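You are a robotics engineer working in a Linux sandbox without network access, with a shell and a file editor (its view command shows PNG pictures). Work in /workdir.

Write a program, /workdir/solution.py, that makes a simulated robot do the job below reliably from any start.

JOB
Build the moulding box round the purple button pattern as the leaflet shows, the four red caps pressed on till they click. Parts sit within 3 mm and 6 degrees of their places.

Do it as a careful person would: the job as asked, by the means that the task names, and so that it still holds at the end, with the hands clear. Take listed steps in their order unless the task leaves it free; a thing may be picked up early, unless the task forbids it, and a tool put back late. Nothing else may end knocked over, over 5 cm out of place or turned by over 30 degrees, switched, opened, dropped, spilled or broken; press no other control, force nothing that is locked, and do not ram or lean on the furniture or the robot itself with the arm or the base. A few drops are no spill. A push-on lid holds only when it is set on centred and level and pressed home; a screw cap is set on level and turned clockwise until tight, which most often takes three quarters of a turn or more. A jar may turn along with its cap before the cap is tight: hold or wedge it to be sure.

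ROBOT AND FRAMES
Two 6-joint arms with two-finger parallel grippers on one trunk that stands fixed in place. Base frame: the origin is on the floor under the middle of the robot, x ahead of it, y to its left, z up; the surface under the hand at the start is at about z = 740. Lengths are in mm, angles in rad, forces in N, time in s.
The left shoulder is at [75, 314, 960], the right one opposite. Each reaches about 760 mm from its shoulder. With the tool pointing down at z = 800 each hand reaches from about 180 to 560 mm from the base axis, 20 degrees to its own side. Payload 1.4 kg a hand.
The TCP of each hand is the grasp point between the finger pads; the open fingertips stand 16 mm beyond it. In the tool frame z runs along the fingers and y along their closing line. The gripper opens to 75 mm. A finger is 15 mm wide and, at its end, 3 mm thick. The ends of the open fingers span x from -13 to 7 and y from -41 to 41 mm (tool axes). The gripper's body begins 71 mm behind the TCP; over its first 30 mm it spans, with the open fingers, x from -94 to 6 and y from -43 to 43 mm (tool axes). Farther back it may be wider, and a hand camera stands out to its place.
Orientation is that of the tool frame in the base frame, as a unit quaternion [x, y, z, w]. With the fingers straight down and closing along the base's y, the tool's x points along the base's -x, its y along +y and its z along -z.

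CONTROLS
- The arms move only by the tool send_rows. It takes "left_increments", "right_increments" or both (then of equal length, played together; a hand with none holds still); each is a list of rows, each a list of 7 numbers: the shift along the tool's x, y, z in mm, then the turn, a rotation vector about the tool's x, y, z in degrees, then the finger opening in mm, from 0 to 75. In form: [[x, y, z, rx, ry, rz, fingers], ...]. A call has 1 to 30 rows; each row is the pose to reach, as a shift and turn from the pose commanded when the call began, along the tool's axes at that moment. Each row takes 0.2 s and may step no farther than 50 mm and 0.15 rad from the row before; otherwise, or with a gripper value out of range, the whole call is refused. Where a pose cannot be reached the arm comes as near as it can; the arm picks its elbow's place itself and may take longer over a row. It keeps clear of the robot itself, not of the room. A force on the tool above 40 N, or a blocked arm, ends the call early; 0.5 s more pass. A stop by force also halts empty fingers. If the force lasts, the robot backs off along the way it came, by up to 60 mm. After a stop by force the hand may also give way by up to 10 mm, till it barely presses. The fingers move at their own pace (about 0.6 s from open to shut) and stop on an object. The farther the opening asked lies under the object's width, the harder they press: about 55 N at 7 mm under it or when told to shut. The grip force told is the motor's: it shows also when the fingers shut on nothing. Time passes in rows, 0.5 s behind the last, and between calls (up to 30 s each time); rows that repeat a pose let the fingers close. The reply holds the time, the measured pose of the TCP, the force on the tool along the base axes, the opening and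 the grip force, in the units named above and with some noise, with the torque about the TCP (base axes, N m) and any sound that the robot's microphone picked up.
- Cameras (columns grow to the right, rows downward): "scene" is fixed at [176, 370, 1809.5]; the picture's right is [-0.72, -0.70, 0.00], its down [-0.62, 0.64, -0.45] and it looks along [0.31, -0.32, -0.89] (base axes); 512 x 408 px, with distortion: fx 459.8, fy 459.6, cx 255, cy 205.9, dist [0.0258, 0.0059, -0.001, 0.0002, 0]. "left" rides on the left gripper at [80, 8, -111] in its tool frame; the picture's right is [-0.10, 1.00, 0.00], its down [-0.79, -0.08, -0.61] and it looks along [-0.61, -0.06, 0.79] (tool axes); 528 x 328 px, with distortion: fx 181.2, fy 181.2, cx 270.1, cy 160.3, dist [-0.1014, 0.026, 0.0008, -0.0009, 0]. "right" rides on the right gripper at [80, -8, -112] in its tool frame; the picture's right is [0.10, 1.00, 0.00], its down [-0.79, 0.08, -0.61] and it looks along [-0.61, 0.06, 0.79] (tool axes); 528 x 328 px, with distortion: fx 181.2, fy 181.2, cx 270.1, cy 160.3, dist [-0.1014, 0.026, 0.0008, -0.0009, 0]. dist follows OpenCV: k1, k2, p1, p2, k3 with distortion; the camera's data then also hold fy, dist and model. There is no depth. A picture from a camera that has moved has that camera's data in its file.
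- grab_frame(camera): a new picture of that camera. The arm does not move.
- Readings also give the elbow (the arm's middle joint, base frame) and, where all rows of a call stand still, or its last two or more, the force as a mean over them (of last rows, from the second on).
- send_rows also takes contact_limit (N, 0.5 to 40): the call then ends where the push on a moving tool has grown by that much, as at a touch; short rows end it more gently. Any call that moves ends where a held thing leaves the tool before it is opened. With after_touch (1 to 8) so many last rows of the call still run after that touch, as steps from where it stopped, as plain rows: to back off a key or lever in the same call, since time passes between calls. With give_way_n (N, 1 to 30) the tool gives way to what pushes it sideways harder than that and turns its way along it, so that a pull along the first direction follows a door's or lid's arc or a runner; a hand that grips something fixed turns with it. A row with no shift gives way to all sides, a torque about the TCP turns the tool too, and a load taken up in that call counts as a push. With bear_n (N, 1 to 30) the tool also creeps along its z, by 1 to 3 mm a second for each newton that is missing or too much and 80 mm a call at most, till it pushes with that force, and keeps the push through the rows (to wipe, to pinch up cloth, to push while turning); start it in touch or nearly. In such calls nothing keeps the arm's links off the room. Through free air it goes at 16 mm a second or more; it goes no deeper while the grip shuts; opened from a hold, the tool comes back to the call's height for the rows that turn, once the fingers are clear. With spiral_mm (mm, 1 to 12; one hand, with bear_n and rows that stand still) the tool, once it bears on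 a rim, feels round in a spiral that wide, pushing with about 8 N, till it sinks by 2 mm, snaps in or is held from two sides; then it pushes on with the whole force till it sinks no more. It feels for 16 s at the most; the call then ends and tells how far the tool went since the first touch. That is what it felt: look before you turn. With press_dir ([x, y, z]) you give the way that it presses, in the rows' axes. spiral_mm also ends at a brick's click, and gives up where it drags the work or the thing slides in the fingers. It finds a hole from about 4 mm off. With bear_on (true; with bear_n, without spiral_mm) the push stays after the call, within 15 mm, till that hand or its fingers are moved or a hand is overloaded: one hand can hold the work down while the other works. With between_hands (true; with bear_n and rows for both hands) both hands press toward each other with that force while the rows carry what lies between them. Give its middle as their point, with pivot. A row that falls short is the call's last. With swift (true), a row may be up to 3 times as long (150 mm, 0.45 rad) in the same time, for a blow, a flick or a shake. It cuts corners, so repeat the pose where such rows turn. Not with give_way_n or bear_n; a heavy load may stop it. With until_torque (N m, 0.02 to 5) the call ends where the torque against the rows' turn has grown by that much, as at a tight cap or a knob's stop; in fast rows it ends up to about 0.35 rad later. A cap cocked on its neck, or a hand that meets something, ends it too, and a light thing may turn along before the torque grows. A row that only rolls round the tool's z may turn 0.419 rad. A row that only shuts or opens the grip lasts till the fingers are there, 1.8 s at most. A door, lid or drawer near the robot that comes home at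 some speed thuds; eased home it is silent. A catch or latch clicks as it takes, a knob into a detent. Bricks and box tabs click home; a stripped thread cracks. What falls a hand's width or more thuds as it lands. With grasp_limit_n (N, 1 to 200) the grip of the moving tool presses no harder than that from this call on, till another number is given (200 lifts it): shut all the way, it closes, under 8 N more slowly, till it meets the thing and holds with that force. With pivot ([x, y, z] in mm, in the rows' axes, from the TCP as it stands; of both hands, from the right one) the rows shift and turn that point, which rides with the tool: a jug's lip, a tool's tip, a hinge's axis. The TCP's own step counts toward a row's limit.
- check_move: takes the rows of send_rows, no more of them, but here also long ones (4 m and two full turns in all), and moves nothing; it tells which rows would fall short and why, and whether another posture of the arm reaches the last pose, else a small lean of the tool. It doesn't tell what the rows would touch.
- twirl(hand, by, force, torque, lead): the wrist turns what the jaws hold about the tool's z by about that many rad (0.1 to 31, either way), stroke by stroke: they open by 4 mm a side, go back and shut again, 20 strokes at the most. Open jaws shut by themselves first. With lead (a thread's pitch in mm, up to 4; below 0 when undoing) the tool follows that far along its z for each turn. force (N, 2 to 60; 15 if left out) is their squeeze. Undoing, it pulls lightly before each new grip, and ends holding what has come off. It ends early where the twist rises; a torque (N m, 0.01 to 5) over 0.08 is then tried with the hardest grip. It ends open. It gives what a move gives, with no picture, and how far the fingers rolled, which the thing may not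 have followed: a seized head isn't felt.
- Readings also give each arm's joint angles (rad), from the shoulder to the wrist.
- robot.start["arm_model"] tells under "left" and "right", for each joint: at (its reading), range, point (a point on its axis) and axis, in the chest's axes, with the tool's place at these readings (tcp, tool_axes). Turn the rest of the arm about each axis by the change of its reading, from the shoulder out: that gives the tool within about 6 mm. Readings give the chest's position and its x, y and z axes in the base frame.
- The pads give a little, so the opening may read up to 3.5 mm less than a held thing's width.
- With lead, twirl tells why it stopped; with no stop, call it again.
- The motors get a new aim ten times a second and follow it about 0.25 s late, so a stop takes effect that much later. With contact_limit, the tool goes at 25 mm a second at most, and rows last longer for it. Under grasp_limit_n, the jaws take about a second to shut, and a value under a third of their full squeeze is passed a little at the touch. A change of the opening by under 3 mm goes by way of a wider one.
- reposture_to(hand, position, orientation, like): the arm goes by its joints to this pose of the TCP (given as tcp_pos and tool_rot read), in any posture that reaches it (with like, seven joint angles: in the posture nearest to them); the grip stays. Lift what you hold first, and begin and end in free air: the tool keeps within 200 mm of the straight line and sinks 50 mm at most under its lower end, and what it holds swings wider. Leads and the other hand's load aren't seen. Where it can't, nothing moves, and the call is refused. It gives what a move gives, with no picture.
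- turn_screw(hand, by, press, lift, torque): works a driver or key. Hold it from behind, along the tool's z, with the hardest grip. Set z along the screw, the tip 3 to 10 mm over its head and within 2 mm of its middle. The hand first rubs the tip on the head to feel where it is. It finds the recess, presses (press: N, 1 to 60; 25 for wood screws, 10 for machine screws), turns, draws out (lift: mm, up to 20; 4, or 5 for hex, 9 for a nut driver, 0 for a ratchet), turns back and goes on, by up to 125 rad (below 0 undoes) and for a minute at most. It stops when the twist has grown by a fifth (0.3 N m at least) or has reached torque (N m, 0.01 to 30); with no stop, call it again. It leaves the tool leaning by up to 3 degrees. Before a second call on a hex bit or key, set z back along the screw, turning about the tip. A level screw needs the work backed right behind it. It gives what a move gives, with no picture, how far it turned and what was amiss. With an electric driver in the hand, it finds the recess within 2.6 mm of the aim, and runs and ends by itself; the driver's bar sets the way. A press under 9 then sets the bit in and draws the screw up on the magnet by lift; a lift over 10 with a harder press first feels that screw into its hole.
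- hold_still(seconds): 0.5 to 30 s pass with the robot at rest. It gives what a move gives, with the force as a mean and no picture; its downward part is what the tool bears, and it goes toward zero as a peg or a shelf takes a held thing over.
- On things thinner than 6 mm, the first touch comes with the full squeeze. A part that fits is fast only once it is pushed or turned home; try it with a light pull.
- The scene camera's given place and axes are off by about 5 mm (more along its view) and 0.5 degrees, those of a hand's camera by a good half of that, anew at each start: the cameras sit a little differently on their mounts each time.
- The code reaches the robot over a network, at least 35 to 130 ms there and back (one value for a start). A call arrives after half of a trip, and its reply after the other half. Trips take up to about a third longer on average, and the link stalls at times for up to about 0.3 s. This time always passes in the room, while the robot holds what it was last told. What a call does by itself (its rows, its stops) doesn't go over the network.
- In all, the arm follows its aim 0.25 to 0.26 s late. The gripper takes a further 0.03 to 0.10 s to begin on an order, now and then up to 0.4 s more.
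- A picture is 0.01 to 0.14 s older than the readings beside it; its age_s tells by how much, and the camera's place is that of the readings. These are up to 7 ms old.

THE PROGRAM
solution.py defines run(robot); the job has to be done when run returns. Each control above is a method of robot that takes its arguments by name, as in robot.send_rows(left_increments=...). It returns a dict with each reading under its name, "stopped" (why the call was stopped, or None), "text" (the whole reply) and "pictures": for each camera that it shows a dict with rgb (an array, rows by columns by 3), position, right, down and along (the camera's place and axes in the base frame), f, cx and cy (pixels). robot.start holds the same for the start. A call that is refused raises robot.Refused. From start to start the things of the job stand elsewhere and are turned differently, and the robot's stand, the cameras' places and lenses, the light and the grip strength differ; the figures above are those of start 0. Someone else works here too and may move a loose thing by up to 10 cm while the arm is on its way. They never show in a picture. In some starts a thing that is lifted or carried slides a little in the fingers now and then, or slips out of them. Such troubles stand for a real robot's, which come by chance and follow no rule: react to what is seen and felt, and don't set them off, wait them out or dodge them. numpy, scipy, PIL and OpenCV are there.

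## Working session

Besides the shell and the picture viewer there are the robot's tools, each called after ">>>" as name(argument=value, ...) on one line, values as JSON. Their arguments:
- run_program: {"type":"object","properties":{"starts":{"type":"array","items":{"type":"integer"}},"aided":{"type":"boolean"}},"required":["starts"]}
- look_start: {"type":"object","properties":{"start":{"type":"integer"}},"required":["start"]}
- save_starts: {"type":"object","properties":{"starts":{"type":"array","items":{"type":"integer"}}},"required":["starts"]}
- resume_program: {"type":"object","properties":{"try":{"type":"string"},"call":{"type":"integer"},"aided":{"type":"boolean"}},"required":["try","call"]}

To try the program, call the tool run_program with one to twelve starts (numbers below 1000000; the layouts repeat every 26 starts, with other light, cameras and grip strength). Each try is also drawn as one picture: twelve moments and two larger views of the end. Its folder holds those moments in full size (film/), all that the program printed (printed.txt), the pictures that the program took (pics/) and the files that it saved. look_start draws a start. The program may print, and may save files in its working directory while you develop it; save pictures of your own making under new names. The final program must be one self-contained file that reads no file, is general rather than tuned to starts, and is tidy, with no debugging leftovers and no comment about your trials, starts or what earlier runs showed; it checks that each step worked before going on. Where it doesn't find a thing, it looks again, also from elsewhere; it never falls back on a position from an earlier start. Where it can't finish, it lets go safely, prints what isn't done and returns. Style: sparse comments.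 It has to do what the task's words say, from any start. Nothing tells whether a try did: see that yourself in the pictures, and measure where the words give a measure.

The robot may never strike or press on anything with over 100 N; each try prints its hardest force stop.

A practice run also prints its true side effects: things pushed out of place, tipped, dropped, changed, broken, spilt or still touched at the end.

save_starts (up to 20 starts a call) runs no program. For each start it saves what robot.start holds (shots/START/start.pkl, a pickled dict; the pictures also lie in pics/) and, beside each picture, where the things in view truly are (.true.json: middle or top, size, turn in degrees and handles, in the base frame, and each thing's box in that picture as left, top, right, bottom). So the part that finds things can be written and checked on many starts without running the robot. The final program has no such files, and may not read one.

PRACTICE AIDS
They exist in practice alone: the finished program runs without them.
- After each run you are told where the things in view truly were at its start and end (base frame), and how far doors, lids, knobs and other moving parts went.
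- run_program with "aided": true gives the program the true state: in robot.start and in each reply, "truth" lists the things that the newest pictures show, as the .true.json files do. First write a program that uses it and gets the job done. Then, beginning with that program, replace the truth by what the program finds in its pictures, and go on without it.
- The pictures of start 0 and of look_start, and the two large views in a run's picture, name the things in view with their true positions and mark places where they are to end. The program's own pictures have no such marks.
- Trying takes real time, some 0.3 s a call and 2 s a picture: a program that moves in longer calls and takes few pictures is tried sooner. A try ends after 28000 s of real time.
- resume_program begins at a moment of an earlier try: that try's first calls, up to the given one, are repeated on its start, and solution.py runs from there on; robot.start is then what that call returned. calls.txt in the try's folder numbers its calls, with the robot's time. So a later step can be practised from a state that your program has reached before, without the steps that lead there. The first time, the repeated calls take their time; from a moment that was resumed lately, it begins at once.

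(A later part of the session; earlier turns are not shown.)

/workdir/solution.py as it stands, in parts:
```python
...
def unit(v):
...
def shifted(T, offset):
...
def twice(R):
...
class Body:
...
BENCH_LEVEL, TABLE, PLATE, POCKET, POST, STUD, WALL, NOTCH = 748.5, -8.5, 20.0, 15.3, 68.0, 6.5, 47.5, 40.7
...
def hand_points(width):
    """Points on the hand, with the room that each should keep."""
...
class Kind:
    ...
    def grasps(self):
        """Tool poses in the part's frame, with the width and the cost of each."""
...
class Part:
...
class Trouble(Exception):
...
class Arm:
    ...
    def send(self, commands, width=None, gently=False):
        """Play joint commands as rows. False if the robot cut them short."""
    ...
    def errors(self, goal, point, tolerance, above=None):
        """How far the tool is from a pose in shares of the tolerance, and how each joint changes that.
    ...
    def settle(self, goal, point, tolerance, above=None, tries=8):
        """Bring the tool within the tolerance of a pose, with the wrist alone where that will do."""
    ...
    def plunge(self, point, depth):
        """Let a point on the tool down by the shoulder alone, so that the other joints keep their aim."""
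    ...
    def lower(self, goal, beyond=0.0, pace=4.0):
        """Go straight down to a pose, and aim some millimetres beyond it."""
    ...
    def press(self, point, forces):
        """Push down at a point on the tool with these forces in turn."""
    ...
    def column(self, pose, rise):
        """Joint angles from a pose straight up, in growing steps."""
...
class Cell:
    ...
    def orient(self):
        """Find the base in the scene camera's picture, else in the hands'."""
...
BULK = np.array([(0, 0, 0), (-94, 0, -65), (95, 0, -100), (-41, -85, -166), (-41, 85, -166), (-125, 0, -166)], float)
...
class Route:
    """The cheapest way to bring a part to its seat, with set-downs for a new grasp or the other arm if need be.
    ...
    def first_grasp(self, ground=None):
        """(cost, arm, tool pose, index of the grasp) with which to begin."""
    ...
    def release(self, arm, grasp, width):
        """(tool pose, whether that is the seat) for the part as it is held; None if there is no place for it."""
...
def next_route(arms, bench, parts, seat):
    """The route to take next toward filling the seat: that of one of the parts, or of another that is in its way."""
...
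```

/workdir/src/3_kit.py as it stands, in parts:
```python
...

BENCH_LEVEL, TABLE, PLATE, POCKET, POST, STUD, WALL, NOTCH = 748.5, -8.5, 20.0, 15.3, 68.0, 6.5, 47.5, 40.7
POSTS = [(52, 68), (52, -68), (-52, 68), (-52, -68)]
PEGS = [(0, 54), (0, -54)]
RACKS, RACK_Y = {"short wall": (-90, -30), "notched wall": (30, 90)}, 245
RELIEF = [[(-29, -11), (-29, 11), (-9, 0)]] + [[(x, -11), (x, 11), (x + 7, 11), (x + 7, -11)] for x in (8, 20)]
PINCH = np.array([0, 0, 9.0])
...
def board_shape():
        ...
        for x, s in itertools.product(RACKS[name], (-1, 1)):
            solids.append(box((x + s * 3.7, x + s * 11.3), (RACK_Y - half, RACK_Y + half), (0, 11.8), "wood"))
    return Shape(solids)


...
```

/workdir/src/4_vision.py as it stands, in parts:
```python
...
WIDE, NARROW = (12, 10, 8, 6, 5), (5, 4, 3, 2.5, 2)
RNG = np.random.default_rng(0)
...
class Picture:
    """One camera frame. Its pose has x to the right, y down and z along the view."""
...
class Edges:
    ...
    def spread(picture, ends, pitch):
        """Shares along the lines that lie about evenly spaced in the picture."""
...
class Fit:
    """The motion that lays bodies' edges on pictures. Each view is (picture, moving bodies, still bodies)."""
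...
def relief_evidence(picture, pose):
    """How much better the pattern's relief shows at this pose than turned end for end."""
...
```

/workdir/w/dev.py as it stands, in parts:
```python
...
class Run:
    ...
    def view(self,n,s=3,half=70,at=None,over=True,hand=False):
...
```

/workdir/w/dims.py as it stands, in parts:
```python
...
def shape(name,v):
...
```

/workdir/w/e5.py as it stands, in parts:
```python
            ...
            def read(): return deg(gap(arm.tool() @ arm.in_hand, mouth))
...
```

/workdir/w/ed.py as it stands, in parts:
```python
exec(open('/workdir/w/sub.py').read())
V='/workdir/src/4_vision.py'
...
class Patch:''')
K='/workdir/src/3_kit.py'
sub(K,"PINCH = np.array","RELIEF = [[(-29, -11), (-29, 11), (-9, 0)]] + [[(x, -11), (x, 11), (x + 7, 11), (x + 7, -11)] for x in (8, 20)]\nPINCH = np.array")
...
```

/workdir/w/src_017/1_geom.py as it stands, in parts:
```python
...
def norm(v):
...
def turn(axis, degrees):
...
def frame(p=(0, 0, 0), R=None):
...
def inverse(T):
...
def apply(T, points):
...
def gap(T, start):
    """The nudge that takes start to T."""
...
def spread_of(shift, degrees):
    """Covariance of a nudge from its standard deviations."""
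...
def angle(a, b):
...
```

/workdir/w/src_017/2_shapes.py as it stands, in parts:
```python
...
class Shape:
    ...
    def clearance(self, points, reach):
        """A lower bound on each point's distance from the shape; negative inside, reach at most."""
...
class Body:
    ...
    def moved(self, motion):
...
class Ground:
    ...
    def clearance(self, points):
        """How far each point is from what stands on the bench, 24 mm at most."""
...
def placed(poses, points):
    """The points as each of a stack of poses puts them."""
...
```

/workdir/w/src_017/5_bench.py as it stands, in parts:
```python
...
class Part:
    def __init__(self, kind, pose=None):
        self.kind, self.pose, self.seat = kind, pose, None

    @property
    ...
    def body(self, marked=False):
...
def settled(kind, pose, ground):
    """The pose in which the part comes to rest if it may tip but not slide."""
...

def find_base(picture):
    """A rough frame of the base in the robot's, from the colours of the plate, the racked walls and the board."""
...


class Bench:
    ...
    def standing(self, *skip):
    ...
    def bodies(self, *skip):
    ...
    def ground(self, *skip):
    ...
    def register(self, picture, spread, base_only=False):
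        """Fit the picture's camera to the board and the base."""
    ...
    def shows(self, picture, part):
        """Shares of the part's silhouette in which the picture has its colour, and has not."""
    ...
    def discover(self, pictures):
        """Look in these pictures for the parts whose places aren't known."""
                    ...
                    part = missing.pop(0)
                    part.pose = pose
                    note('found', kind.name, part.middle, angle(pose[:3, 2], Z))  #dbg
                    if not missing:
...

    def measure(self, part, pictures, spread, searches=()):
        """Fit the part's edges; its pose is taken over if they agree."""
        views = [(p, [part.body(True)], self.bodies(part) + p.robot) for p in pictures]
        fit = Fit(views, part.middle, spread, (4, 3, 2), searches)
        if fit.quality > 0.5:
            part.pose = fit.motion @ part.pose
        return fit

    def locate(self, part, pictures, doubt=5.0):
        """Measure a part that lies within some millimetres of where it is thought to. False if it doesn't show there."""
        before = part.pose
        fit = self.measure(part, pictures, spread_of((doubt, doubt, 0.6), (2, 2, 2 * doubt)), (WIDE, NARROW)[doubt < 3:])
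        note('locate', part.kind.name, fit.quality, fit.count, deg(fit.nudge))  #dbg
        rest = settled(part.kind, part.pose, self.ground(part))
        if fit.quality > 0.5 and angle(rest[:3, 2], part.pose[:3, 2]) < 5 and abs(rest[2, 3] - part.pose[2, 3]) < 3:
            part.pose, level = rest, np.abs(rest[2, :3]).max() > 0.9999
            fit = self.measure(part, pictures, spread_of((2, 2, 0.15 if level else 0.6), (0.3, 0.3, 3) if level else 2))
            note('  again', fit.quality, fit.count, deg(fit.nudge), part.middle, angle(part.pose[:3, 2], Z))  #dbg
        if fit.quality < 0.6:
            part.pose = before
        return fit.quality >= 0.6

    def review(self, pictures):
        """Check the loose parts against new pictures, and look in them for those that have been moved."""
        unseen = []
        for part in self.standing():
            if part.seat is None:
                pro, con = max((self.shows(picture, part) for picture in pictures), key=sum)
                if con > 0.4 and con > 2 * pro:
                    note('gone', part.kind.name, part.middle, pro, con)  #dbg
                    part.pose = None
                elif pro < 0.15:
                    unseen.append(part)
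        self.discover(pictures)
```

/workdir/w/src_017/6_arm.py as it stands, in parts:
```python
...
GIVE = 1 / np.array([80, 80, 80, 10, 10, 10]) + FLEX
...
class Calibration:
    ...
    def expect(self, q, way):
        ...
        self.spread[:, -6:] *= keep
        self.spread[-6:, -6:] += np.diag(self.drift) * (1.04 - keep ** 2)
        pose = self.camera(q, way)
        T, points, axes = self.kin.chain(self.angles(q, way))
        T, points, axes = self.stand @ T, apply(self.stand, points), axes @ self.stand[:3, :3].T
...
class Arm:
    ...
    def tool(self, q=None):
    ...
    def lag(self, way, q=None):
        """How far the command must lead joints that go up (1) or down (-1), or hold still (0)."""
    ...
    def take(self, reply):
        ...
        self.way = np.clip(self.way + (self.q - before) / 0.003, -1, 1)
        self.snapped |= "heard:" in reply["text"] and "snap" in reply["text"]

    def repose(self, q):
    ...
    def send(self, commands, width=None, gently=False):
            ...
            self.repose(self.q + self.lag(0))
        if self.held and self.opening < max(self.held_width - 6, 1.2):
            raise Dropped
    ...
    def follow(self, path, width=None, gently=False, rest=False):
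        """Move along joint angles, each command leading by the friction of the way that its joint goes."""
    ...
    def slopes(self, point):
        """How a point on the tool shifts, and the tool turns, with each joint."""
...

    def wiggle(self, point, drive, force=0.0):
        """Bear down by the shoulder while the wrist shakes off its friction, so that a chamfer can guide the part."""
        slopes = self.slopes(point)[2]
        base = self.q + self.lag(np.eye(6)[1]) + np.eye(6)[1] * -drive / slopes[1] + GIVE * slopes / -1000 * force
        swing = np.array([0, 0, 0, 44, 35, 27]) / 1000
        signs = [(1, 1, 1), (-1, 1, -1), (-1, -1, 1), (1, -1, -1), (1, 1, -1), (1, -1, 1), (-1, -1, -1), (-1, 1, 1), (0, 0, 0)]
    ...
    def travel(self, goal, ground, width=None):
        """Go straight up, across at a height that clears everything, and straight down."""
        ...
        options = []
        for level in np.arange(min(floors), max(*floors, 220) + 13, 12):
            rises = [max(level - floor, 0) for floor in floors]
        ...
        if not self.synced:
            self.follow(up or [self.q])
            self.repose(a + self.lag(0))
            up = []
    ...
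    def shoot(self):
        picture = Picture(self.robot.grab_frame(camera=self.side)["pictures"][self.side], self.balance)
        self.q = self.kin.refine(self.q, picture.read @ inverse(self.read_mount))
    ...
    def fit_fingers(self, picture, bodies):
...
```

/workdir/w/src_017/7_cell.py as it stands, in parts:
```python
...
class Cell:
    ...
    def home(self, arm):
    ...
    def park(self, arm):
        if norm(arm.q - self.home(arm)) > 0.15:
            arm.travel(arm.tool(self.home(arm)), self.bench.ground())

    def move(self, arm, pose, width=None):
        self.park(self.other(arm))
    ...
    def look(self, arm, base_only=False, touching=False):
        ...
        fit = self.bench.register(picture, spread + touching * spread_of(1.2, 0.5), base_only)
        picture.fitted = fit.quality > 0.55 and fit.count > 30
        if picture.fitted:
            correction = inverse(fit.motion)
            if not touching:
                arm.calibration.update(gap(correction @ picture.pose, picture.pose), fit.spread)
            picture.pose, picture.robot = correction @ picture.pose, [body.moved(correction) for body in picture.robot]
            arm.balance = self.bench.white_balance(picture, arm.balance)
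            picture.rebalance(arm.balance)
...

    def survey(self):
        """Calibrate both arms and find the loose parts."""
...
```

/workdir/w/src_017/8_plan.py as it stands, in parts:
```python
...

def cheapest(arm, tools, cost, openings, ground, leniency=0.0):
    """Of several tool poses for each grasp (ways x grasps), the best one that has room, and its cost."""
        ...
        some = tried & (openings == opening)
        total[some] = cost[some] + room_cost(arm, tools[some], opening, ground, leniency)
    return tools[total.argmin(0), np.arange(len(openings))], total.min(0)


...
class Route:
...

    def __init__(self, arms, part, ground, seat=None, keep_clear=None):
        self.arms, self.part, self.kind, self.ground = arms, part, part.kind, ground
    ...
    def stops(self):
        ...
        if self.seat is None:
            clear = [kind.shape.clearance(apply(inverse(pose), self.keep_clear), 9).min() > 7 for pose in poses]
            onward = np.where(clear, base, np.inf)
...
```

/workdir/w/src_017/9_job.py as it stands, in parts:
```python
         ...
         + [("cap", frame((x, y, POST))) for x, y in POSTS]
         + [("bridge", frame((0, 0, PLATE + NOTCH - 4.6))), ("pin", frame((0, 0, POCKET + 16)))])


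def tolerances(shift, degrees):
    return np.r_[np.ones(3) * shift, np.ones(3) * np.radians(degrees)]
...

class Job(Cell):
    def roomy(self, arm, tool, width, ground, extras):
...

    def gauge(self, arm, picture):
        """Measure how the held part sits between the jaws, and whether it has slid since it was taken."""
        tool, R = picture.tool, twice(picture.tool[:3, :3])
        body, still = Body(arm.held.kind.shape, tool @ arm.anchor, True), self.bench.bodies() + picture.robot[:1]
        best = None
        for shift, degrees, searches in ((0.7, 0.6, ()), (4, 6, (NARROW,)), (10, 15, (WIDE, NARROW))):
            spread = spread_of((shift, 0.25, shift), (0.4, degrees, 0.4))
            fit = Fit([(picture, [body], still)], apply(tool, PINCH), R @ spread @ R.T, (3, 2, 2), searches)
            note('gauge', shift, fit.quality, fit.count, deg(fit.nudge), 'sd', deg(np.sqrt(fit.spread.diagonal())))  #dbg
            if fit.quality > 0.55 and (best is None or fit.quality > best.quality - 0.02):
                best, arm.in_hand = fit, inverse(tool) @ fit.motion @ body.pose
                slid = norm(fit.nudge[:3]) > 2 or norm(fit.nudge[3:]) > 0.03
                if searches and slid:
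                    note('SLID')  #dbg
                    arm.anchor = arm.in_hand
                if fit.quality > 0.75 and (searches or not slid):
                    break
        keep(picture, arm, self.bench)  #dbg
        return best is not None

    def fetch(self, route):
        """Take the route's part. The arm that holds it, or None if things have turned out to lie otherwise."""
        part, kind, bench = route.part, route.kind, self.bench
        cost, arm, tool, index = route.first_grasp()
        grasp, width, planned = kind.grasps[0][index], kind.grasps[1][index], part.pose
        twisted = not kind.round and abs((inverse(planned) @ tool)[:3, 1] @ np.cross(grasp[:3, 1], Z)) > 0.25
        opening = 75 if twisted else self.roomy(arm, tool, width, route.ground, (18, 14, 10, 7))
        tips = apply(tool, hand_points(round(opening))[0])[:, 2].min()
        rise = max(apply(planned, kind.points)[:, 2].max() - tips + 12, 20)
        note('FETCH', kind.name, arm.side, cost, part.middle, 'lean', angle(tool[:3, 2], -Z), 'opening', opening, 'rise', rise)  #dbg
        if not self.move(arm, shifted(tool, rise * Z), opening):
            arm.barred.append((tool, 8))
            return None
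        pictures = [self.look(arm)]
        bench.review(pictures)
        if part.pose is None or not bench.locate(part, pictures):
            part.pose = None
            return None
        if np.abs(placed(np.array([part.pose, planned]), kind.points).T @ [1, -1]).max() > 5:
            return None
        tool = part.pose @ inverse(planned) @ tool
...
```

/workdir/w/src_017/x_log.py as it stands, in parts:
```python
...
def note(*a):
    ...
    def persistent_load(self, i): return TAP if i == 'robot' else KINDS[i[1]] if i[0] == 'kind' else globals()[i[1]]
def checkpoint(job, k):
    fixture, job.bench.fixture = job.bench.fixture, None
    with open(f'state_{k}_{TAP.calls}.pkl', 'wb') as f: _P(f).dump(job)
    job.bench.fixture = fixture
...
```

```bash
cd /workdir && cat > w/ed1.py <<'EOF'
exec(open('/workdir/w/sub.py').read())
# ---- kit
sub('3_kit.py', 'RACKS, RACK_Y = {"short wall": (-90, -30), "notched wall": (30, 90)}, 245', 'RACKS, RACK_Y, RAIL = {"short wall": (-90, -30), "notched wall": (30, 90)}, 245, 11.8')
sub('3_kit.py', '(RACK_Y - half, RACK_Y + half), (0, 11.8), "wood")', '(RACK_Y - half, RACK_Y + half), (0, RAIL), "wood")')
sub('3_kit.py', '68.0, 6.5, 47.5, 40.7', '68.0, 6.8, 47.5, 40.7')

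# ---- bench
sub('5_bench.py', '''        self.kind, self.pose, self.seat = kind, pose, None
''', '''        self.kind, self.pose, self.seat, self.relief = kind, pose, None, 0.0
''')
sub('5_bench.py', '''def find_base(picture):''', '''def racked(kind, pose):
    """The pose squared up in the rack that the part stands in; None if it stands in none."""
    for x, spin in itertools.product(sum(RACKS.values(), ()), kind.spins) if kind.name in RACKS else ():
        rack = frame((x, np.clip(pose[1, 3], RACK_Y - 70, RACK_Y + 70), 0), turn(Z, 90)) @ spin
        if norm(gap(pose, rack)[:3]) < 5 and norm(gap(pose, rack)[3:]) < 0.2:
            return rack
    return None


def find_base(picture):''')
sub('5_bench.py', '''                    part.pose = pose
                    note('found\'''', '''                    part.pose, part.relief = pose, 0.0
                    note('found\'''')
between('5_bench.py', '    def measure(self', None, '''    def measure(self, part, pictures, spread, searches=()):
        """Fit the part's edges; its pose is taken over if they agree."""
        views = [(p, [part.body(True)], self.bodies(part) + p.robot) for p in pictures]
        fit = Fit(views, part.middle, spread, (4, 3, 2), searches)
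        if fit.quality > 0.5:
            part.pose = fit.motion @ part.pose
        return fit

    def measure_resting(self, part, pictures, doubt):
        """Fit a loose part in a pose in which it can rest, and tell how well its edges agree."""
        searches, rack = (WIDE, NARROW)[doubt < 3:], racked(part.kind, part.pose)
        if rack is not None:
            part.pose = rack
            return self.measure(part, pictures, spread_of((0.8, 1.5 * doubt, 0.3), (0.3, 1, 0.6)), searches).quality
        fit = self.measure(part, pictures, spread_of((doubt, doubt, 0.6), (2, 2, 2 * doubt)), searches)
        rest = settled(part.kind, part.pose, self.ground(part))
        if fit.quality > 0.5 and angle(rest[:3, 2], part.pose[:3, 2]) < 5 and abs(rest[2, 3] - part.pose[2, 3]) < 3:
            part.pose, level = rest, np.abs(rest[2, :3]).max() > 0.9999
            fit = self.measure(part, pictures, spread_of((2, 2, 0.15 if level else 0.6), (0.3, 0.3, 3) if level else 2))
        return fit.quality

    def read_relief(self, part, picture):
        """Turn the pattern end for end if its relief says so."""
        if part.kind.name == "pattern" and part.pose[2, 2] > 0.8:
            part.relief += relief_evidence(picture, part.pose)
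            note('relief', part.relief)  #dbg
            if part.relief < 0:
                part.pose, part.relief = part.pose @ frame(R=turn(Z, 180)), -part.relief

    def locate(self, part, pictures, doubt=5.0):
        """Measure a part that lies within some millimetres of where it is thought to. False if it doesn't show there."""
        before, results = part.pose, [(0.6, 0, None)]
        while len(results) < 4 and max(results)[0] < 0.8:
            part.pose = before
            results.append((self.measure_resting(part, pictures, doubt), len(results), part.pose))
            note('locate', part.kind.name, results[-1][0], deg(gap(part.pose, before)), part.middle, angle(part.pose[:3, 2], Z))  #dbg
        pose = max(results)[2]
        part.pose = before if pose is None else pose
        if pose is not None:
            self.read_relief(part, pictures[-1])
        return pose is not None

    def review(self, picture):
        """Check the loose parts against a new picture, and look in it for those that have been moved."""
        for part in self.standing():
            if part.seat is None:
                pro, con = self.shows(picture, part)
                if con > 0.4 and con > 2 * pro:
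                    note('gone', part.kind.name, part.middle, pro, con)  #dbg
                    part.pose = None
        self.discover([picture])
''')

# ---- arm
sub('6_arm.py', '''        self.spread[-6:, -6:] += np.diag(self.drift) * (1.04 - keep ** 2)
''', '''        self.spread[-6:, -6:] += np.diag(self.drift) * (1.04 - keep ** 2)
        self.spread[:6, :6] += spread_of((0.08, 0.08, 0), (0, 0, 0.005))
''')
sub('6_arm.py', '''        self.snapped |= "heard:" in reply["text"] and "snap" in reply["text"]
''', '''        self.listen(reply)

    def listen(self, reply):
        self.snapped |= any(line.startswith("heard") and "snap" in line for line in reply["text"].splitlines())
        return reply
''')
sub('6_arm.py', 'self.opening < max(self.held_width - 6, 1.2)', 'self.opening < 2')
sub('6_arm.py', '''        for level in np.arange(min(floors), max(*floors, 220) + 13, 12):''', '''        for level in np.arange(max(min(floors), 90) if sweep > 90 else min(floors), max(*floors, 220) + 13, 12):''')
sub('6_arm.py', '''            self.follow(up or [self.q])
''', '''            if up:
                self.follow(up)
''')
sub('6_arm.py', '''        picture = Picture(self.robot.grab_frame(camera=self.side)["pictures"][self.side], self.balance)''',
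 '''        picture = Picture(self.listen(self.robot.grab_frame(camera=self.side))["pictures"][self.side], self.balance)''')
sub('6_arm.py', '''    def wiggle(self, point, drive, force=0.0):''', '''    def wiggle(self, point, drive):''')
sub('6_arm.py', '''        slopes = self.slopes(point)[2]
        base = self.q + self.lag(np.eye(6)[1]) + np.eye(6)[1] * -drive / slopes[1] + GIVE * slopes / -1000 * force
''', '''        base = self.q + self.lag(np.eye(6)[1]) + np.eye(6)[1] * -drive / self.slopes(point)[2, 1]
''')

# ---- cell
sub('7_cell.py', '''            arm.travel(arm.tool(self.home(arm)), self.bench.ground())
''', '''            arm.travel(arm.tool(self.home(arm)), self.bench.ground())
        arm.synced = False  # a stop of the other arm would reset this one's command too
''')
sub('7_cell.py', '''        picture.fitted = fit.quality > 0.55 and fit.count > 30
''', '''        picture.fitted = fit.quality > 0.55 and fit.count > 30
        if not picture.fitted:
            note('  unfitted', fit.quality, fit.count)  #dbg
            fit = self.bench.register(picture, spread + spread_of(4, 1.5))
            picture.fitted = fit.quality > 0.65 and fit.count > 50
            arm.calibration.spread[-6:, -6:] += spread_of(4, 1.5) * (picture.fitted and not touching)
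''')
between('7_cell.py', '    def survey(self):', None, '''    def view(self, arm, target, distance, *skip, width=None):
        """A fitted picture of a place, or None."""
        pose = self.vantage(arm, np.array(target, float), distance, *skip)
        if pose is None:
            return None
        self.move(arm, pose, width)
        picture = self.look(arm)
        return picture if picture.fitted else None

    def survey(self):
        """Calibrate both arms and find the loose parts."""
        pictures = []
        for arm in self.arms:
            for target, width in zip(self.SURVEY[arm.side], (75, 40, 8, 24)):
                picture = self.view(arm, (*target, 10), 300, width=width)
                if picture:
                    arm.fit_fingers(picture, self.bench.bodies())
                    pictures.append(picture)
        self.park(self.arms[1])
        self.bench.discover(pictures + [self.overview()])

    def views(self, place=None):
        """Pictures of a place, then of the whole bench from above and from ever nearer."""
        for arm in sorted(self.arms, key=lambda a: norm(apply(a.calibration.stand, a.kin.base) - place)) if place is not None else ():
            yield self.view(arm, (*place[:2], 10), 230, width=75)
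        for arm in self.arms:
            self.park(arm)
        yield self.overview()
        for distance, arm in itertools.product((280, 220, 180), self.arms):
            for target in self.SURVEY[arm.side]:
                yield self.view(arm, np.r_[target + RNG.normal(size=2) * 40, 10], distance, width=75)

    def search(self, part, place=None):
        """Look for a missing part until it shows."""
        for picture in filter(None, self.views(place)):
            self.bench.discover([picture])
            if part.pose is not None:
                return
''')

# ---- planning
sub('8_plan.py', '''def cheapest(arm, tools''', '''def sight_cost(arm, tools, ground):
    """What speaks against poses at which something stands between the camera and the fingertips."""
    line = PINCH + (arm.mount[:3, 3] - PINCH) * np.linspace(0.15, 0.75, 12)[:, None]
    return 3 * np.clip(1 - ground.clearance(placed(tools, line)).min(-1) / 8, 0, 1.5)


def cheapest(arm, tools''')
sub('8_plan.py', '''        total[some] = cost[some] + room_cost(arm, tools[some], opening, ground, leniency)
''', '''        total[some] = cost[some] + room_cost(arm, tools[some], opening, ground, leniency)
    total[tried] += sight_cost(arm, tools[tried], ground)
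''')
sub('8_plan.py', 'seat=None, keep_clear=None):', 'seat=None, keep_clear=np.zeros((0, 3))):')
sub('8_plan.py', '''            clear = [kind.shape.clearance(apply(inverse(pose), self.keep_clear), 9).min() > 7 for pose in poses]''',
 '''            clear = [(kind.shape.clearance(apply(inverse(pose), self.keep_clear), 9) > 7).all() for pose in poses]''')
EOF
python3 w/ed1.py; grep -h "heard" runs/017_start20/trace.txt | head -5; python3 - <<'EOF'
import pickle
log,_=pickle.load(open('/workdir/runs/017_start20/log.pkl','rb'))
for n,kw,r in log:
    if 'heard' in r['text']: print(n, repr([l for l in r['text'].split('\n') if 'heard' in l]))
EOF
cat runs/*/trace.txt | grep -o "heard: [^|]*" | sed 's/[0-9.]\+/N/g' | sort | uniq -c | sort -rn | head -20
```

```text
[74 149s] TEXT heard: snap
[117 220s] TEXT heard: snap
[163 284s] TEXT heard: snap
[231 380s] TEXT heard: snap
send_rows ['heard: snap']
send_rows ['heard: snap']
send_rows ['heard: snap']
send_rows ['heard: snap']
     15 heard: snap
      9 heard: snap 
      2 heard: thud
```

```bash
cd /workdir && grep -B6 -A3 "heard: thud" runs/*/trace.txt | cut -c1-220; cat > w/ed2.py <<'EOF'
exec(open('/workdir/w/sub.py').read())
sub('9_job.py', '''("pin", frame((0, 0, POCKET + 16)))])
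''', '''("pin", frame((0, 0, POCKET + 16)))])
# Where to feel for a seat, in mm along and across the camera's line of sight.
PECKS = [(0, 0), (0, 0.8), (0, -0.8), (1.5, 0), (-1.5, 0), (0, 1.7), (0, -1.7), (3, 0), (-3, 0)]
''')
sub('9_job.py', '''class Job(Cell):''', '''def apart(a, b, points):
    """How far the points lie from each other at most under two poses."""
    return np.linalg.norm(apply(a, points) - apply(b, points), axis=1).max()


class Job(Cell):''')
between('9_job.py', '    def gauge(self', None, '''    def gauge(self, arm, picture):
        """Measure how the held part sits between the jaws, and whether it has slid in them."""
        kind, tool, R = arm.held.kind, picture.tool, twice(picture.tool[:3, :3])
        body, firm = Body(kind.shape, tool @ arm.anchor, True), 0.4 if kind.round else 0.8
        view = (picture, [body], self.bench.bodies() + picture.robot[:1])

        def fit(shift, degrees, *searches):
            spread = spread_of((shift, 0.25, shift), (firm, degrees, firm))
            return Fit([view], apply(tool, PINCH), R @ spread @ R.T, (3, 2, 2), searches)

        best = fit(0.7, 0.6)
        note('gauge', best.quality, best.support, best.count, deg(best.nudge))  #dbg
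        if best.support < 0.85:
            slid = max(fit(4, 6, NARROW), fit(10, 15, WIDE, NARROW), key=lambda f: f.support)
            note('  wide', slid.quality, slid.support, slid.count, deg(slid.nudge))  #dbg
            if slid.support > max(best.support + 0.12, 0.7) and slid.quality > 0.55:
                note('SLID', deg(slid.nudge))  #dbg
                best, arm.anchor = slid, inverse(tool) @ slid.motion @ body.pose
        if best.quality > 0.55:
            arm.in_hand = inverse(tool) @ best.motion @ body.pose
        keep(picture, arm, self.bench)  #dbg

    def fetch(self, route):
        """Take the route's part. The arm that holds it, or None if things have turned out to lie otherwise."""
        part, kind, bench = route.part, route.kind, self.bench
        cost, arm, planned, index = route.first_grasp()
        grasp, width, expected = kind.grasps[0][index], kind.grasps[1][index], part.pose
        twisted = not kind.round and abs((inverse(expected) @ planned)[:3, 1] @ np.cross(grasp[:3, 1], Z)) > 0.25
        opening = 75 if twisted else self.roomy(arm, planned, width, route.ground, (18, 14, 10, 7))
        tips = apply(planned, hand_points(round(opening))[0])[:, 2].min()
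        rise = max(apply(expected, kind.points)[:, 2].max() - tips + 14, 20)
        note('FETCH', kind.name, arm.side, cost, part.middle, 'lean', angle(planned[:3, 2], -Z), 'opening', opening, 'rise', rise)  #dbg
        if not self.move(arm, shifted(planned, rise * Z), opening):
            arm.barred.append((planned, 8))
            return None
        pictures = [self.look(arm)]
        bench.review(pictures[0])
        if part.pose is None or not bench.locate(part, pictures):
            arm.barred.append((planned, 3))
            part.pose = None
            bench.discover(pictures)
            return None

        def aim():
            return part.pose @ inverse(expected) @ planned if apart(part.pose, expected, kind.points) < 6 else None

        tool, tolerance, off = aim(), tolerances(1.5, 2.5), np.inf
        if tool is None:
            return None
        arm.settle(shifted(tool, rise * Z), PINCH, tolerances((2.5, 2.5, 6), 4), tries=2)
        for _ in range(3 * arm.lower(tool, pace=8)):
            arm.settle(tool, PINCH, tolerance, tries=6)
            tool = aim() if bench.locate(part, pictures + [self.look(arm)], 1.5) else None
            off = np.inf if tool is None else np.abs(arm.errors(tool, PINCH, tolerance)[0]).max()
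            if off < 1.3 or tool is None:
                break
        if off < 2.5:
            arm.rest(0)
            arm.send([arm.command])
        note('shut', off, arm.opening, width)  #dbg
        if not width - 4.5 < arm.opening < width + 1.5:
            arm.barred.append((planned, 4))
            arm.rest(opening)
            arm.follow(arm.column(arm.tool(), rise))
            return None
        arm.held, arm.held_width = part, width
        arm.in_hand = squeezed(kind, inverse(arm.tool()) @ part.pose, grasp)
        bench.parts.remove(part)
        picture = self.look(arm, touching=True)
        arm.in_hand = arm.anchor = squeezed(kind, inverse(picture.tool) @ part.pose, grasp)
        self.gauge(arm, picture)
        arm.follow(arm.column(arm.tool(), 30))
        self.gauge(arm, self.look(arm))
        return arm

    def align(self, arm, goal, above, tolerance):
        """Hover with the held part where the shoulder will bring it to a pose."""
        for _ in range(5):
            self.gauge(arm, self.look(arm, True))
            tool, foot = goal @ inverse(arm.in_hand), arm.in_hand[:3, 3]
            error = arm.errors(tool, foot, tolerance, above)[0]
            note('ALIGN', deg(error * tolerance))  #dbg
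            if np.abs(error).max() < 1.3:
                break
            arm.settle(tool, foot, tolerance, above)

    def feel(self, arm, mouth):
        """How far the held part is off a pose, sideways and below it, while it may be touching."""
        arm.rest()
        picture = self.look(arm, True, True)
        self.gauge(arm, picture)
        off = gap(picture.tool @ arm.in_hand, mouth)
        note('FEEL', deg(off), 'read', gap(arm.tool() @ arm.in_hand, mouth)[:3])  #dbg
        return norm(off[:2]), -off[2]

    def press_on(self, arm, mouth):
        """Press a cap till it clicks. Without a click, a light pull tells whether it is fast."""
        for force in range(8, 25, 4):
            if not arm.snapped:
                arm.press(arm.in_hand[:3, 3], [force - 3, force])
        arm.rest()
        if not arm.snapped:
            arm.follow(arm.column(arm.tool(), 9), gently=True)
        return arm.snapped or self.feel(arm, mouth)[1] > 4

    def sink(self, arm, goal):
        """Let a part that has entered its seat down as far as the goal."""
        arm.lower(goal @ inverse(arm.in_hand), 3)
        for _ in range(3):
            if self.feel(arm, goal)[1] > -2:
                break
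            arm.wiggle(arm.in_hand[:3, 3], 8)

    def insert(self, arm, goal, depth):
        """Let the held part into an opening that begins so far above the goal. False if it didn't go in."""
        kind, mouth, planned = arm.held.kind, shifted(goal, depth * Z), arm.in_hand
        tolerance = tolerances((0.35, 0.35, 4.5), (2.5, 2.5, 20) if kind.round else (1.5, 1.5, 0.3))
        along = unit(apply(goal @ inverse(planned), arm.mount[:3, 3] - planned[:3, 3]) - apply(goal @ inverse(planned), 0 * Z))
        along = unit(along * [1, 1, 0])
        arm.snapped = False
        for a, b in PECKS:
            if apart(inverse(arm.in_hand), inverse(planned), BULK) > 14:
                return False
            aim = shifted(mouth, a * along + b * np.cross(Z, along))
            arm.lower(shifted(aim, 7 * Z) @ inverse(arm.in_hand))
            self.align(arm, aim, 7, tolerance)
            foot = arm.in_hand[:3, 3]
            arm.plunge(foot, apply(arm.tool(), foot)[2] - mouth[2, 3] + min(depth, 7) + 1)
            note('PECK', a, b, 'read', gap(arm.tool() @ arm.in_hand, mouth)[:3])  #dbg
            if mouth[2, 3] - apply(arm.tool(), foot)[2] < min(depth - 0.5, 5.5):
                arm.wiggle(foot, 6)
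            aside, sunk = self.feel(arm, mouth)
            if arm.snapped or aside < 3.5 and sunk > min(depth - 1.5, 3.8):
                if depth > 8:
                    self.sink(arm, goal)
                if kind.name != "cap" or self.press_on(arm, mouth):
                    return True
            arm.follow(arm.column(arm.tool(), 15 + max(sunk, 0)), gently=True)
        arm.barred.append((goal @ inverse(planned), 12))
        return False

    def set_down(self, arm, goal):
        self.align(arm, shifted(goal, 10 * Z), 4, tolerances((1, 1, 4), (1.5, 1.5, 5)))
        arm.lower(goal @ inverse(arm.in_hand), 2)

    def let_go(self, arm):
        part, tool = arm.held, arm.tool()
        opening = self.roomy(arm, tool, arm.held_width, self.bench.ground(), (14, 10, 7, 5))
        part.pose, arm.held = tool @ arm.in_hand, None
        self.bench.parts.append(part)
        arm.rest(opening)
        arm.follow(arm.column(arm.tool(), 40), gently=True)

    def deliver(self, arm, route):
        """Bring the held part to its seat, or to where it is to wait."""
        part, kind = route.part, route.kind
        for attempt in itertools.count():
            if attempt == 4:
                route = Route(self.arms, part, route.ground)
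            plan = route.release(arm, inverse(arm.in_hand), arm.held_width)
            tool, final = plan or (part.pose @ inverse(arm.in_hand), False)
            goal = tool @ arm.in_hand
            rim = route.seat[2, 3] + kind.entry if final else -np.inf if racked(kind, goal) is None else RAIL
            depth = max(rim - apply(goal, kind.points)[:, 2].min(), 0)
            note('DELIVER', final, goal[:3, 3], 'tilt', angle(goal[:3, 2], Z), 'lean', angle(tool[:3, 2], -Z), 'depth', depth)  #dbg
            planned = arm.in_hand
            if not self.move(arm, shifted(tool, (depth + 18) * Z)):
                arm.barred.append((tool, 8))
            self.gauge(arm, self.look(arm, final))
            if attempt < 6 and apart(inverse(arm.in_hand), inverse(planned), BULK) > 14:
                continue
            if depth == 0 or attempt > 6:
                self.set_down(arm, goal)
                break
            if self.insert(arm, goal, depth):
                break
        self.let_go(arm)
        if final:
            self.check(arm, part, route.seat, goal)
        else:
            part.pose = settled(kind, part.pose, self.bench.ground(part))
            self.bench.locate(part, [self.look(arm)])

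    def check(self, arm, part, seat, goal):
        """Count the part as seated if the hand's camera shows it so."""
        kind, bench = part.kind, self.bench
        nominal = min((seat @ spin for spin in kind.spins), key=lambda T: norm(gap(T, goal)[3:]))
        pictures = [self.look(arm, True)]
        for second in (False, True):
            part.pose = nominal
            fit = bench.measure(part, pictures, spread_of((1, 1, 3), 3), (NARROW,))
            bench.read_relief(part, pictures[-1])
            off = misfit(kind, part.pose, seat)
            note('CHECK', kind.name, fit.quality, fit.support, fit.count, off, deg(fit.nudge))  #dbg
            good = (np.abs(off) < (2.3, 2.0, 5 if kind.round else 3.5)).all()
            if good and fit.quality > 0.55 and fit.support > 0.5 or arm.snapped and kind.name == "cap":
                part.seat, part.pose = seat, part.pose if good else nominal
                return
            if not second:
                pictures += filter(None, [self.view(arm, apply(seat, kind.middle), 200, part)])
        pro, con = bench.shows(pictures[-1], part)
        note('UNSEATED', pro, con)  #dbg
        if fit.quality < 0.55 and pro < con:
            part.pose = None
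            bench.discover(pictures)

    def loose(self, name):
        """The loose parts of a kind, looked for afresh if none is known."""
        parts = [part for part in self.bench.parts if part.kind.name == name and part.seat is None]
        if any(part.pose is None for part in self.bench.parts):
            self.bench.discover([self.overview()])
        if all(part.pose is None for part in parts):
            self.search(parts[0])
        if all(part.pose is None for part in parts):
            raise Trouble(f"no loose {name} was found")
        return [part for part in parts if part.pose is not None]

    def recover(self):
        """Find the part that has slipped out of the fingers."""
        for arm in self.arms:
            if arm.held:
                part, place, arm.held = Part(arm.held.kind), apply(arm.tool(), PINCH), None
                note('DROPPED', part.kind.name, place)  #dbg
                self.bench.parts.append(part)
                arm.follow(arm.column(arm.tool(), 40))
                self.search(part, place)

    def filled(self, seat):
        return any(part.seat is seat for part in self.bench.parts)

    def fill(self, name, seat):
        for arm in self.arms:
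            arm.barred.clear()
        for _ in range(14):
            route = next_route(self.arms, self.bench, self.loose(name), seat)
            if route is None:
                raise Trouble(f"the {name} can't be brought to its place")
            try:
                arm = self.fetch(route)
                if arm:
                    self.deliver(arm, route)
            except Dropped:
                self.recover()
            if self.filled(seat):
                return
        raise Trouble(f"the {name} would not go into its place")

    def inspect(self):
        """Look at the finished box from both sides; what shows out of its place no longer counts as seated."""
        pictures = list(filter(None, [self.view(arm, (0, 0, 45), 230, width=75) for arm in self.arms]))
        for part in self.bench.standing() if pictures else ():
            fit = self.bench.measure(part, pictures, spread_of((1, 1, 1.5), 2))
            off = misfit(part.kind, part.pose, part.seat)
            pro, con = sum(self.bench.shows(picture, part) for picture in pictures)
            note('INSPECT', part.kind.name, fit.quality, fit.count, off, pro, con)  #dbg
            if fit.quality > 0.6 and fit.count > 30 and (np.abs(off) > (3, 3, 6)).any() or con > 0.6 and con > 3 * pro:
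                part.seat = None

    def build(self):
        self.orient()
        self.survey()
        for name, seat in STEPS:
            note('=====', name); checkpoint(self)  #dbg
            self.fill(name, seat)
        self.inspect()

    def leave(self):
        """Put down what is still held, and take both hands out of the way."""
        for arm in self.arms:
            if arm.held:
                try:
                    self.deliver(arm, Route(self.arms, arm.held, self.bench.ground()))
                except Dropped:
                    arm.held = None
        for arm in self.arms if self.scene_pose is not None else ():
            self.park(arm)


@logged  #dbg
def run(robot):
    job = Job(robot)
    for stage in (job.build, job.leave):
        try:
            stage()
        except Exception as error:
            note(traceback.format_exc())  #dbg
            print("Stopped:", error)
    missing = [name for name, seat in STEPS if not job.filled(seat)]
    print("Not done: " + ", ".join(missing) if missing else "The moulding box is built.")
''')
sub('9_job.py', '''        along = unit(apply(goal @ inverse(planned), arm.mount[:3, 3] - planned[:3, 3]) - apply(goal @ inverse(planned), 0 * Z))
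        along = unit(along * [1, 1, 0])
''', '''        along = unit((goal @ inverse(planned) @ arm.mount - goal)[:3, 3] * [1, 1, 0])
''')
sub('x_log.py', '''def checkpoint(job, k):
    fixture, job.bench.fixture = job.bench.fixture, None
''', '''def checkpoint(job):
    fixture, job.bench.fixture = job.bench.fixture, None; k = sum(p.seat is not None for p in job.bench.parts)
''')
EOF
python3 w/ed2.py
cat > w/build.sh <<'EOF'
cat src/[1-8]_*.py src/x_log.py src/9_job.py $1 > solution.py; python3 -m py_compile solution.py && wc -l solution.py
EOF
cat > w/final.sh <<'EOF'
cat src/[1-9]_*.py | grep -v '#dbg$' > solution.py; python3 -m py_compile solution.py && wc -l solution.py
EOF
sh w/build.sh; cat w/dev.py | head -40; python3 -m pyflakes solution.py 2>/dev/null | head
```

```text
runs/017_start14/trace.txt-[265 350s] look right q 0.96 657 [-0.05 -0.11 -0.03 -0.03  0.03  0.  ] sd [0.08 0.08 0.09 0.03 0.03 0.02]
runs/017_start14/trace.txt-[265 350s] gauge 0.70 0.90 80 [ 0.06  0.24  0.29 -0.12  0.11  0.32] sd [0.53 0.15 0.49 0.21 0.56 0.16]
runs/017_start14/trace.txt-[265 350s] ALIGN [-0.43 -0.04  1.    0.75 -0.29  0.04]
runs/017_start14/trace.txt-[271 360s] look right q 0.96 735 [-0.87  0.29  0.27  0.01 -0.07 -0.44] sd [0.12 0.11 0.11 0.04 0.05 0.04]
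runs/017_start14/trace.txt-[271 360s] gauge 0.70 0.77 35 [-0.    0.12  0.03  0.17  0.03  0.41] sd [0.69 0.15 0.65 0.29 0.59 0.22]
runs/017_start14/trace.txt-[271 360s] TRIAL 10 aimed [ 1.84 -0.67 -0.04] first [ 3.63 -0.07] z [  0.18  -0.14  -0.16 -22.85] seen [  1.01   0.86 -22.66  -1.58   1.93   0.99] False
runs/017_start14/trace.txt:[274 364s] TEXT heard: thud
runs/017_start14/trace.txt-[276 366s] look right q 0.93 439 [-0.91 -0.33  0.37  0.07  0.17 -0.25] sd [0.24 0.31 0.23 0.06 0.06 0.06]
runs/017_start14/trace.txt-[276 366s] CHECK 0.28 36 [-0.13 -0.99 -1.14  0.4   0.41 -7.11]
--
runs/017_start21/trace.txt-[257 315s] look left q 0.89 408 [-0.    0.18 -0.03  0.03 -0.01  0.02] sd [0.19 0.22 0.17 0.04 0.06 0.05]
runs/017_start21/trace.txt-[257 315s] gauge 0.70 0.94 327 [-0.48 -0.01  0.29  0.19  0.19  0.13] sd [0.36 0.13 0.17 0.12 0.27 0.19]
runs/017_start21/trace.txt-[257 315s] ALIGN [-0.05  0.    0.02  0.27 -0.62  0.01]
runs/017_start21/trace.txt-[261 320s] look left q 0.90 432 [ 0.48  0.44  1.03 -0.09  0.17  0.03] sd [0.24 0.36 0.19 0.07 0.09 0.09]
runs/017_start21/trace.txt-[261 320s] gauge 0.70 0.89 291 [-0.27  0.07  0.21  0.11 -0.1  -0.06] sd [0.38 0.13 0.18 0.14 0.28 0.21]
runs/017_start21/trace.txt-[261 320s] TRIAL 9 aimed [ 0.18 -0.61 -0.01] first [-0.26 -0.86] z [ -0.44 -10.75] seen [ -0.27  -0.57 -11.    -0.04   0.78  -0.19] False
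runs/017_start21/trace.txt:[264 325s] TEXT heard: thud
runs/017_start21/trace.txt-[266 327s] look left q 0.80 325 [ 0.27  0.14  0.02 -0.04 -0.04  0.08] sd [0.33 0.34 0.27 0.07 0.09 0.07]
runs/017_start21/trace.txt-[266 327s] CHECK 0.21 201 [ 1.09 -2.27 12.07  2.81  8.35  1.73]
2148 solution.py
import pickle, sys, time, glob, json, os
sys.path.insert(0,'/workdir/w')
for f in sorted(glob.glob('/workdir/src/[1-9x]*_*.py')):
    if '/ex' not in f: exec(compile(open(f).read(),f,'exec'))
np.set_printoptions(precision=2,suppress=True,linewidth=200)
def shots(run):
    L=pickle.load(open(f'/workdir/runs/{run}/log.pkl','rb')); out=[]
    K={h:Kinematics(L[0]['arm_model'][h],L[0]['chest position']) for h in SIDES}
    mount={h:inverse(K[h].pose(K[h].joints_of(L[0],h)))@Picture(L[0]['pictures'][h]).read for h in SIDES}
    for r in L:
        if 'time_s' in r: last=r
        for c,d in r['pictures'].items():
            p=Picture(d); p.cam=c; p.reply=last; p.tag=r['tag']; p.truth=r.get('truth'); p.data=d
            if c!='scene': p.width=last[c+'_width']; p.mount=mount[c]; p.kin=K[c]; p.q=K[c].joints_of(last,c); p.qc=r.get('qc',{}).get(c)
            out.append(p)
    return out
def overlay(p,bodies,s=3,at=None,half=60,gamma=0.8,flip=True):
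    E=Edges(p,bodies,2); off,ok=E.find(p,2)
    im=cv2.resize((255*(np.clip(p.raw,0,255)/255)**gamma).astype(np.uint8)[:,:,::-1],None,fx=s,fy=s,interpolation=cv2.INTER_CUBIC)
    for i,(u,t) in enumerate(zip(E.uv,E.tangent)):
        c=(0,255,0) if ok[i] and abs(off[i])<0.7 else (0,0,255)
        a,b=((u+0.5+k*0.5*t)*s-0.5 for k in (-1,1))
        cv2.line(im,tuple(int(v*16) for v in a),tuple(int(v*16) for v in b),c,1,cv2.LINE_AA,4)
    if at is not None: im=cv2.getRectSubPix(im,(2*half*s,2*half*s),tuple(float(round(v)) for v in p.pixels(np.array(at,float))*s))
    return im[::-1,::-1].copy() if flip and p.size[0]>520 else im
from mont import mont
LAY=pickle.load(open('/workdir/w/layouts.pkl','rb'))
def origin_of(th): return np.array(min([t['centre'] for t in th if 'notched' in t['name']]))-[30,245,24]
def kind_of(name):
    n=name.split()
    return KINDS.get(n[-1]) or (KINDS[n[0]+' wall'] if n[-1]=='wall' else None)
def true_parts(i):
    th=LAY[i%26]; b=origin_of(th); out=[]
    for t in th:
        k=kind_of(t['name'])
        if k is None: continue
        c=np.array(t['centre'])-b; R=turn(Z,t['yaw']+(90 if k.name=='bridge' else 0)); h=k.shape.corners[:,2].max()/2
        if t['tilt']>50: R=turn(Z,40*i)@turn(X,90)
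        elif t['tilt']>10: R=turn(X if abs(c[1])>360 else -Y,t['tilt'])
        p=Part(k,frame(c,R)@frame((0,0,-h))); p.tilt=t['tilt']; out.append(p)
```

```bash
cd /workdir && cat w/v.py; tail -3 runs/017_start14/trace.txt; tail -3 runs/017_start21/trace.txt; ls runs/017_start21; python3 w/v.py 017_start21 2 130 3 p 261 266; cp w/a.png w/b.png;  python3 w/v.py 017_start14 2 130 3 p 271 276; python3 -c "
import cv2,numpy as np
a,b=cv2.imread('/workdir/w/a.png'),cv2.imread('/workdir/w/b.png');print(a.shape,b.shape);cv2.imwrite('/workdir/w/a.png',np.vstack([a,b]))"
```

```text
"""v.py run scale half cols mode(o/p/b) calls..."""
exec(open('/workdir/w/dev.py').read())
r=Run(sys.argv[1]); s,half,cols=map(int,sys.argv[2:5]); mode=sys.argv[5]
ims=[r.view(int(n),s,half,None,o,'h' in mode) for n in sys.argv[6:] for o in ([False] if 'p' in mode else [True] if 'o' in mode else [False,True])]
mont(ims,'/workdir/w/a.png',cols)
[274 364s] TEXT heard: thud
[276 366s] look right q 0.93 439 [-0.91 -0.33  0.37  0.07  0.17 -0.25] sd [0.24 0.31 0.23 0.06 0.06 0.06]
[276 366s] CHECK 0.28 36 [-0.13 -0.99 -1.14  0.4   0.41 -7.11]
[264 325s] TEXT heard: thud
[266 327s] look left q 0.80 325 [ 0.27  0.14  0.02 -0.04 -0.04  0.08] sd [0.33 0.34 0.27 0.07 0.09 0.07]
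[266 327s] CHECK 0.21 201 [ 1.09 -2.27 12.07  2.81  8.35  1.73]
calls.txt
film
film.png
log.pkl
pics
printed.txt
solution.py
trace.txt
(1440, 1440, 3) (1440, 1440, 3)Traceback (most recent call last):
  File "/workdir/w/v.py", line 2, in <module>
    exec(open('/workdir/w/dev.py').read())
    ~~~~^^^^^^^^^^^^^^^^^^^^^^^^^^^^^^^^^^
  File "<string>", line 4, in <module>
  File "/workdir/src/9_job.py", line 321, in <module>
    @logged  #dbg
     ^^^^^^
NameError: name 'logged' is not defined
Traceback (most recent call last):
  File "/workdir/w/v.py", line 2, in <module>
    exec(open('/workdir/w/dev.py').read())
    ~~~~^^^^^^^^^^^^^^^^^^^^^^^^^^^^^^^^^^
  File "<string>", line 4, in <module>
  File "/workdir/src/9_job.py", line 321, in <module>
    @logged  #dbg
     ^^^^^^
NameError: name 'logged' is not defined
```

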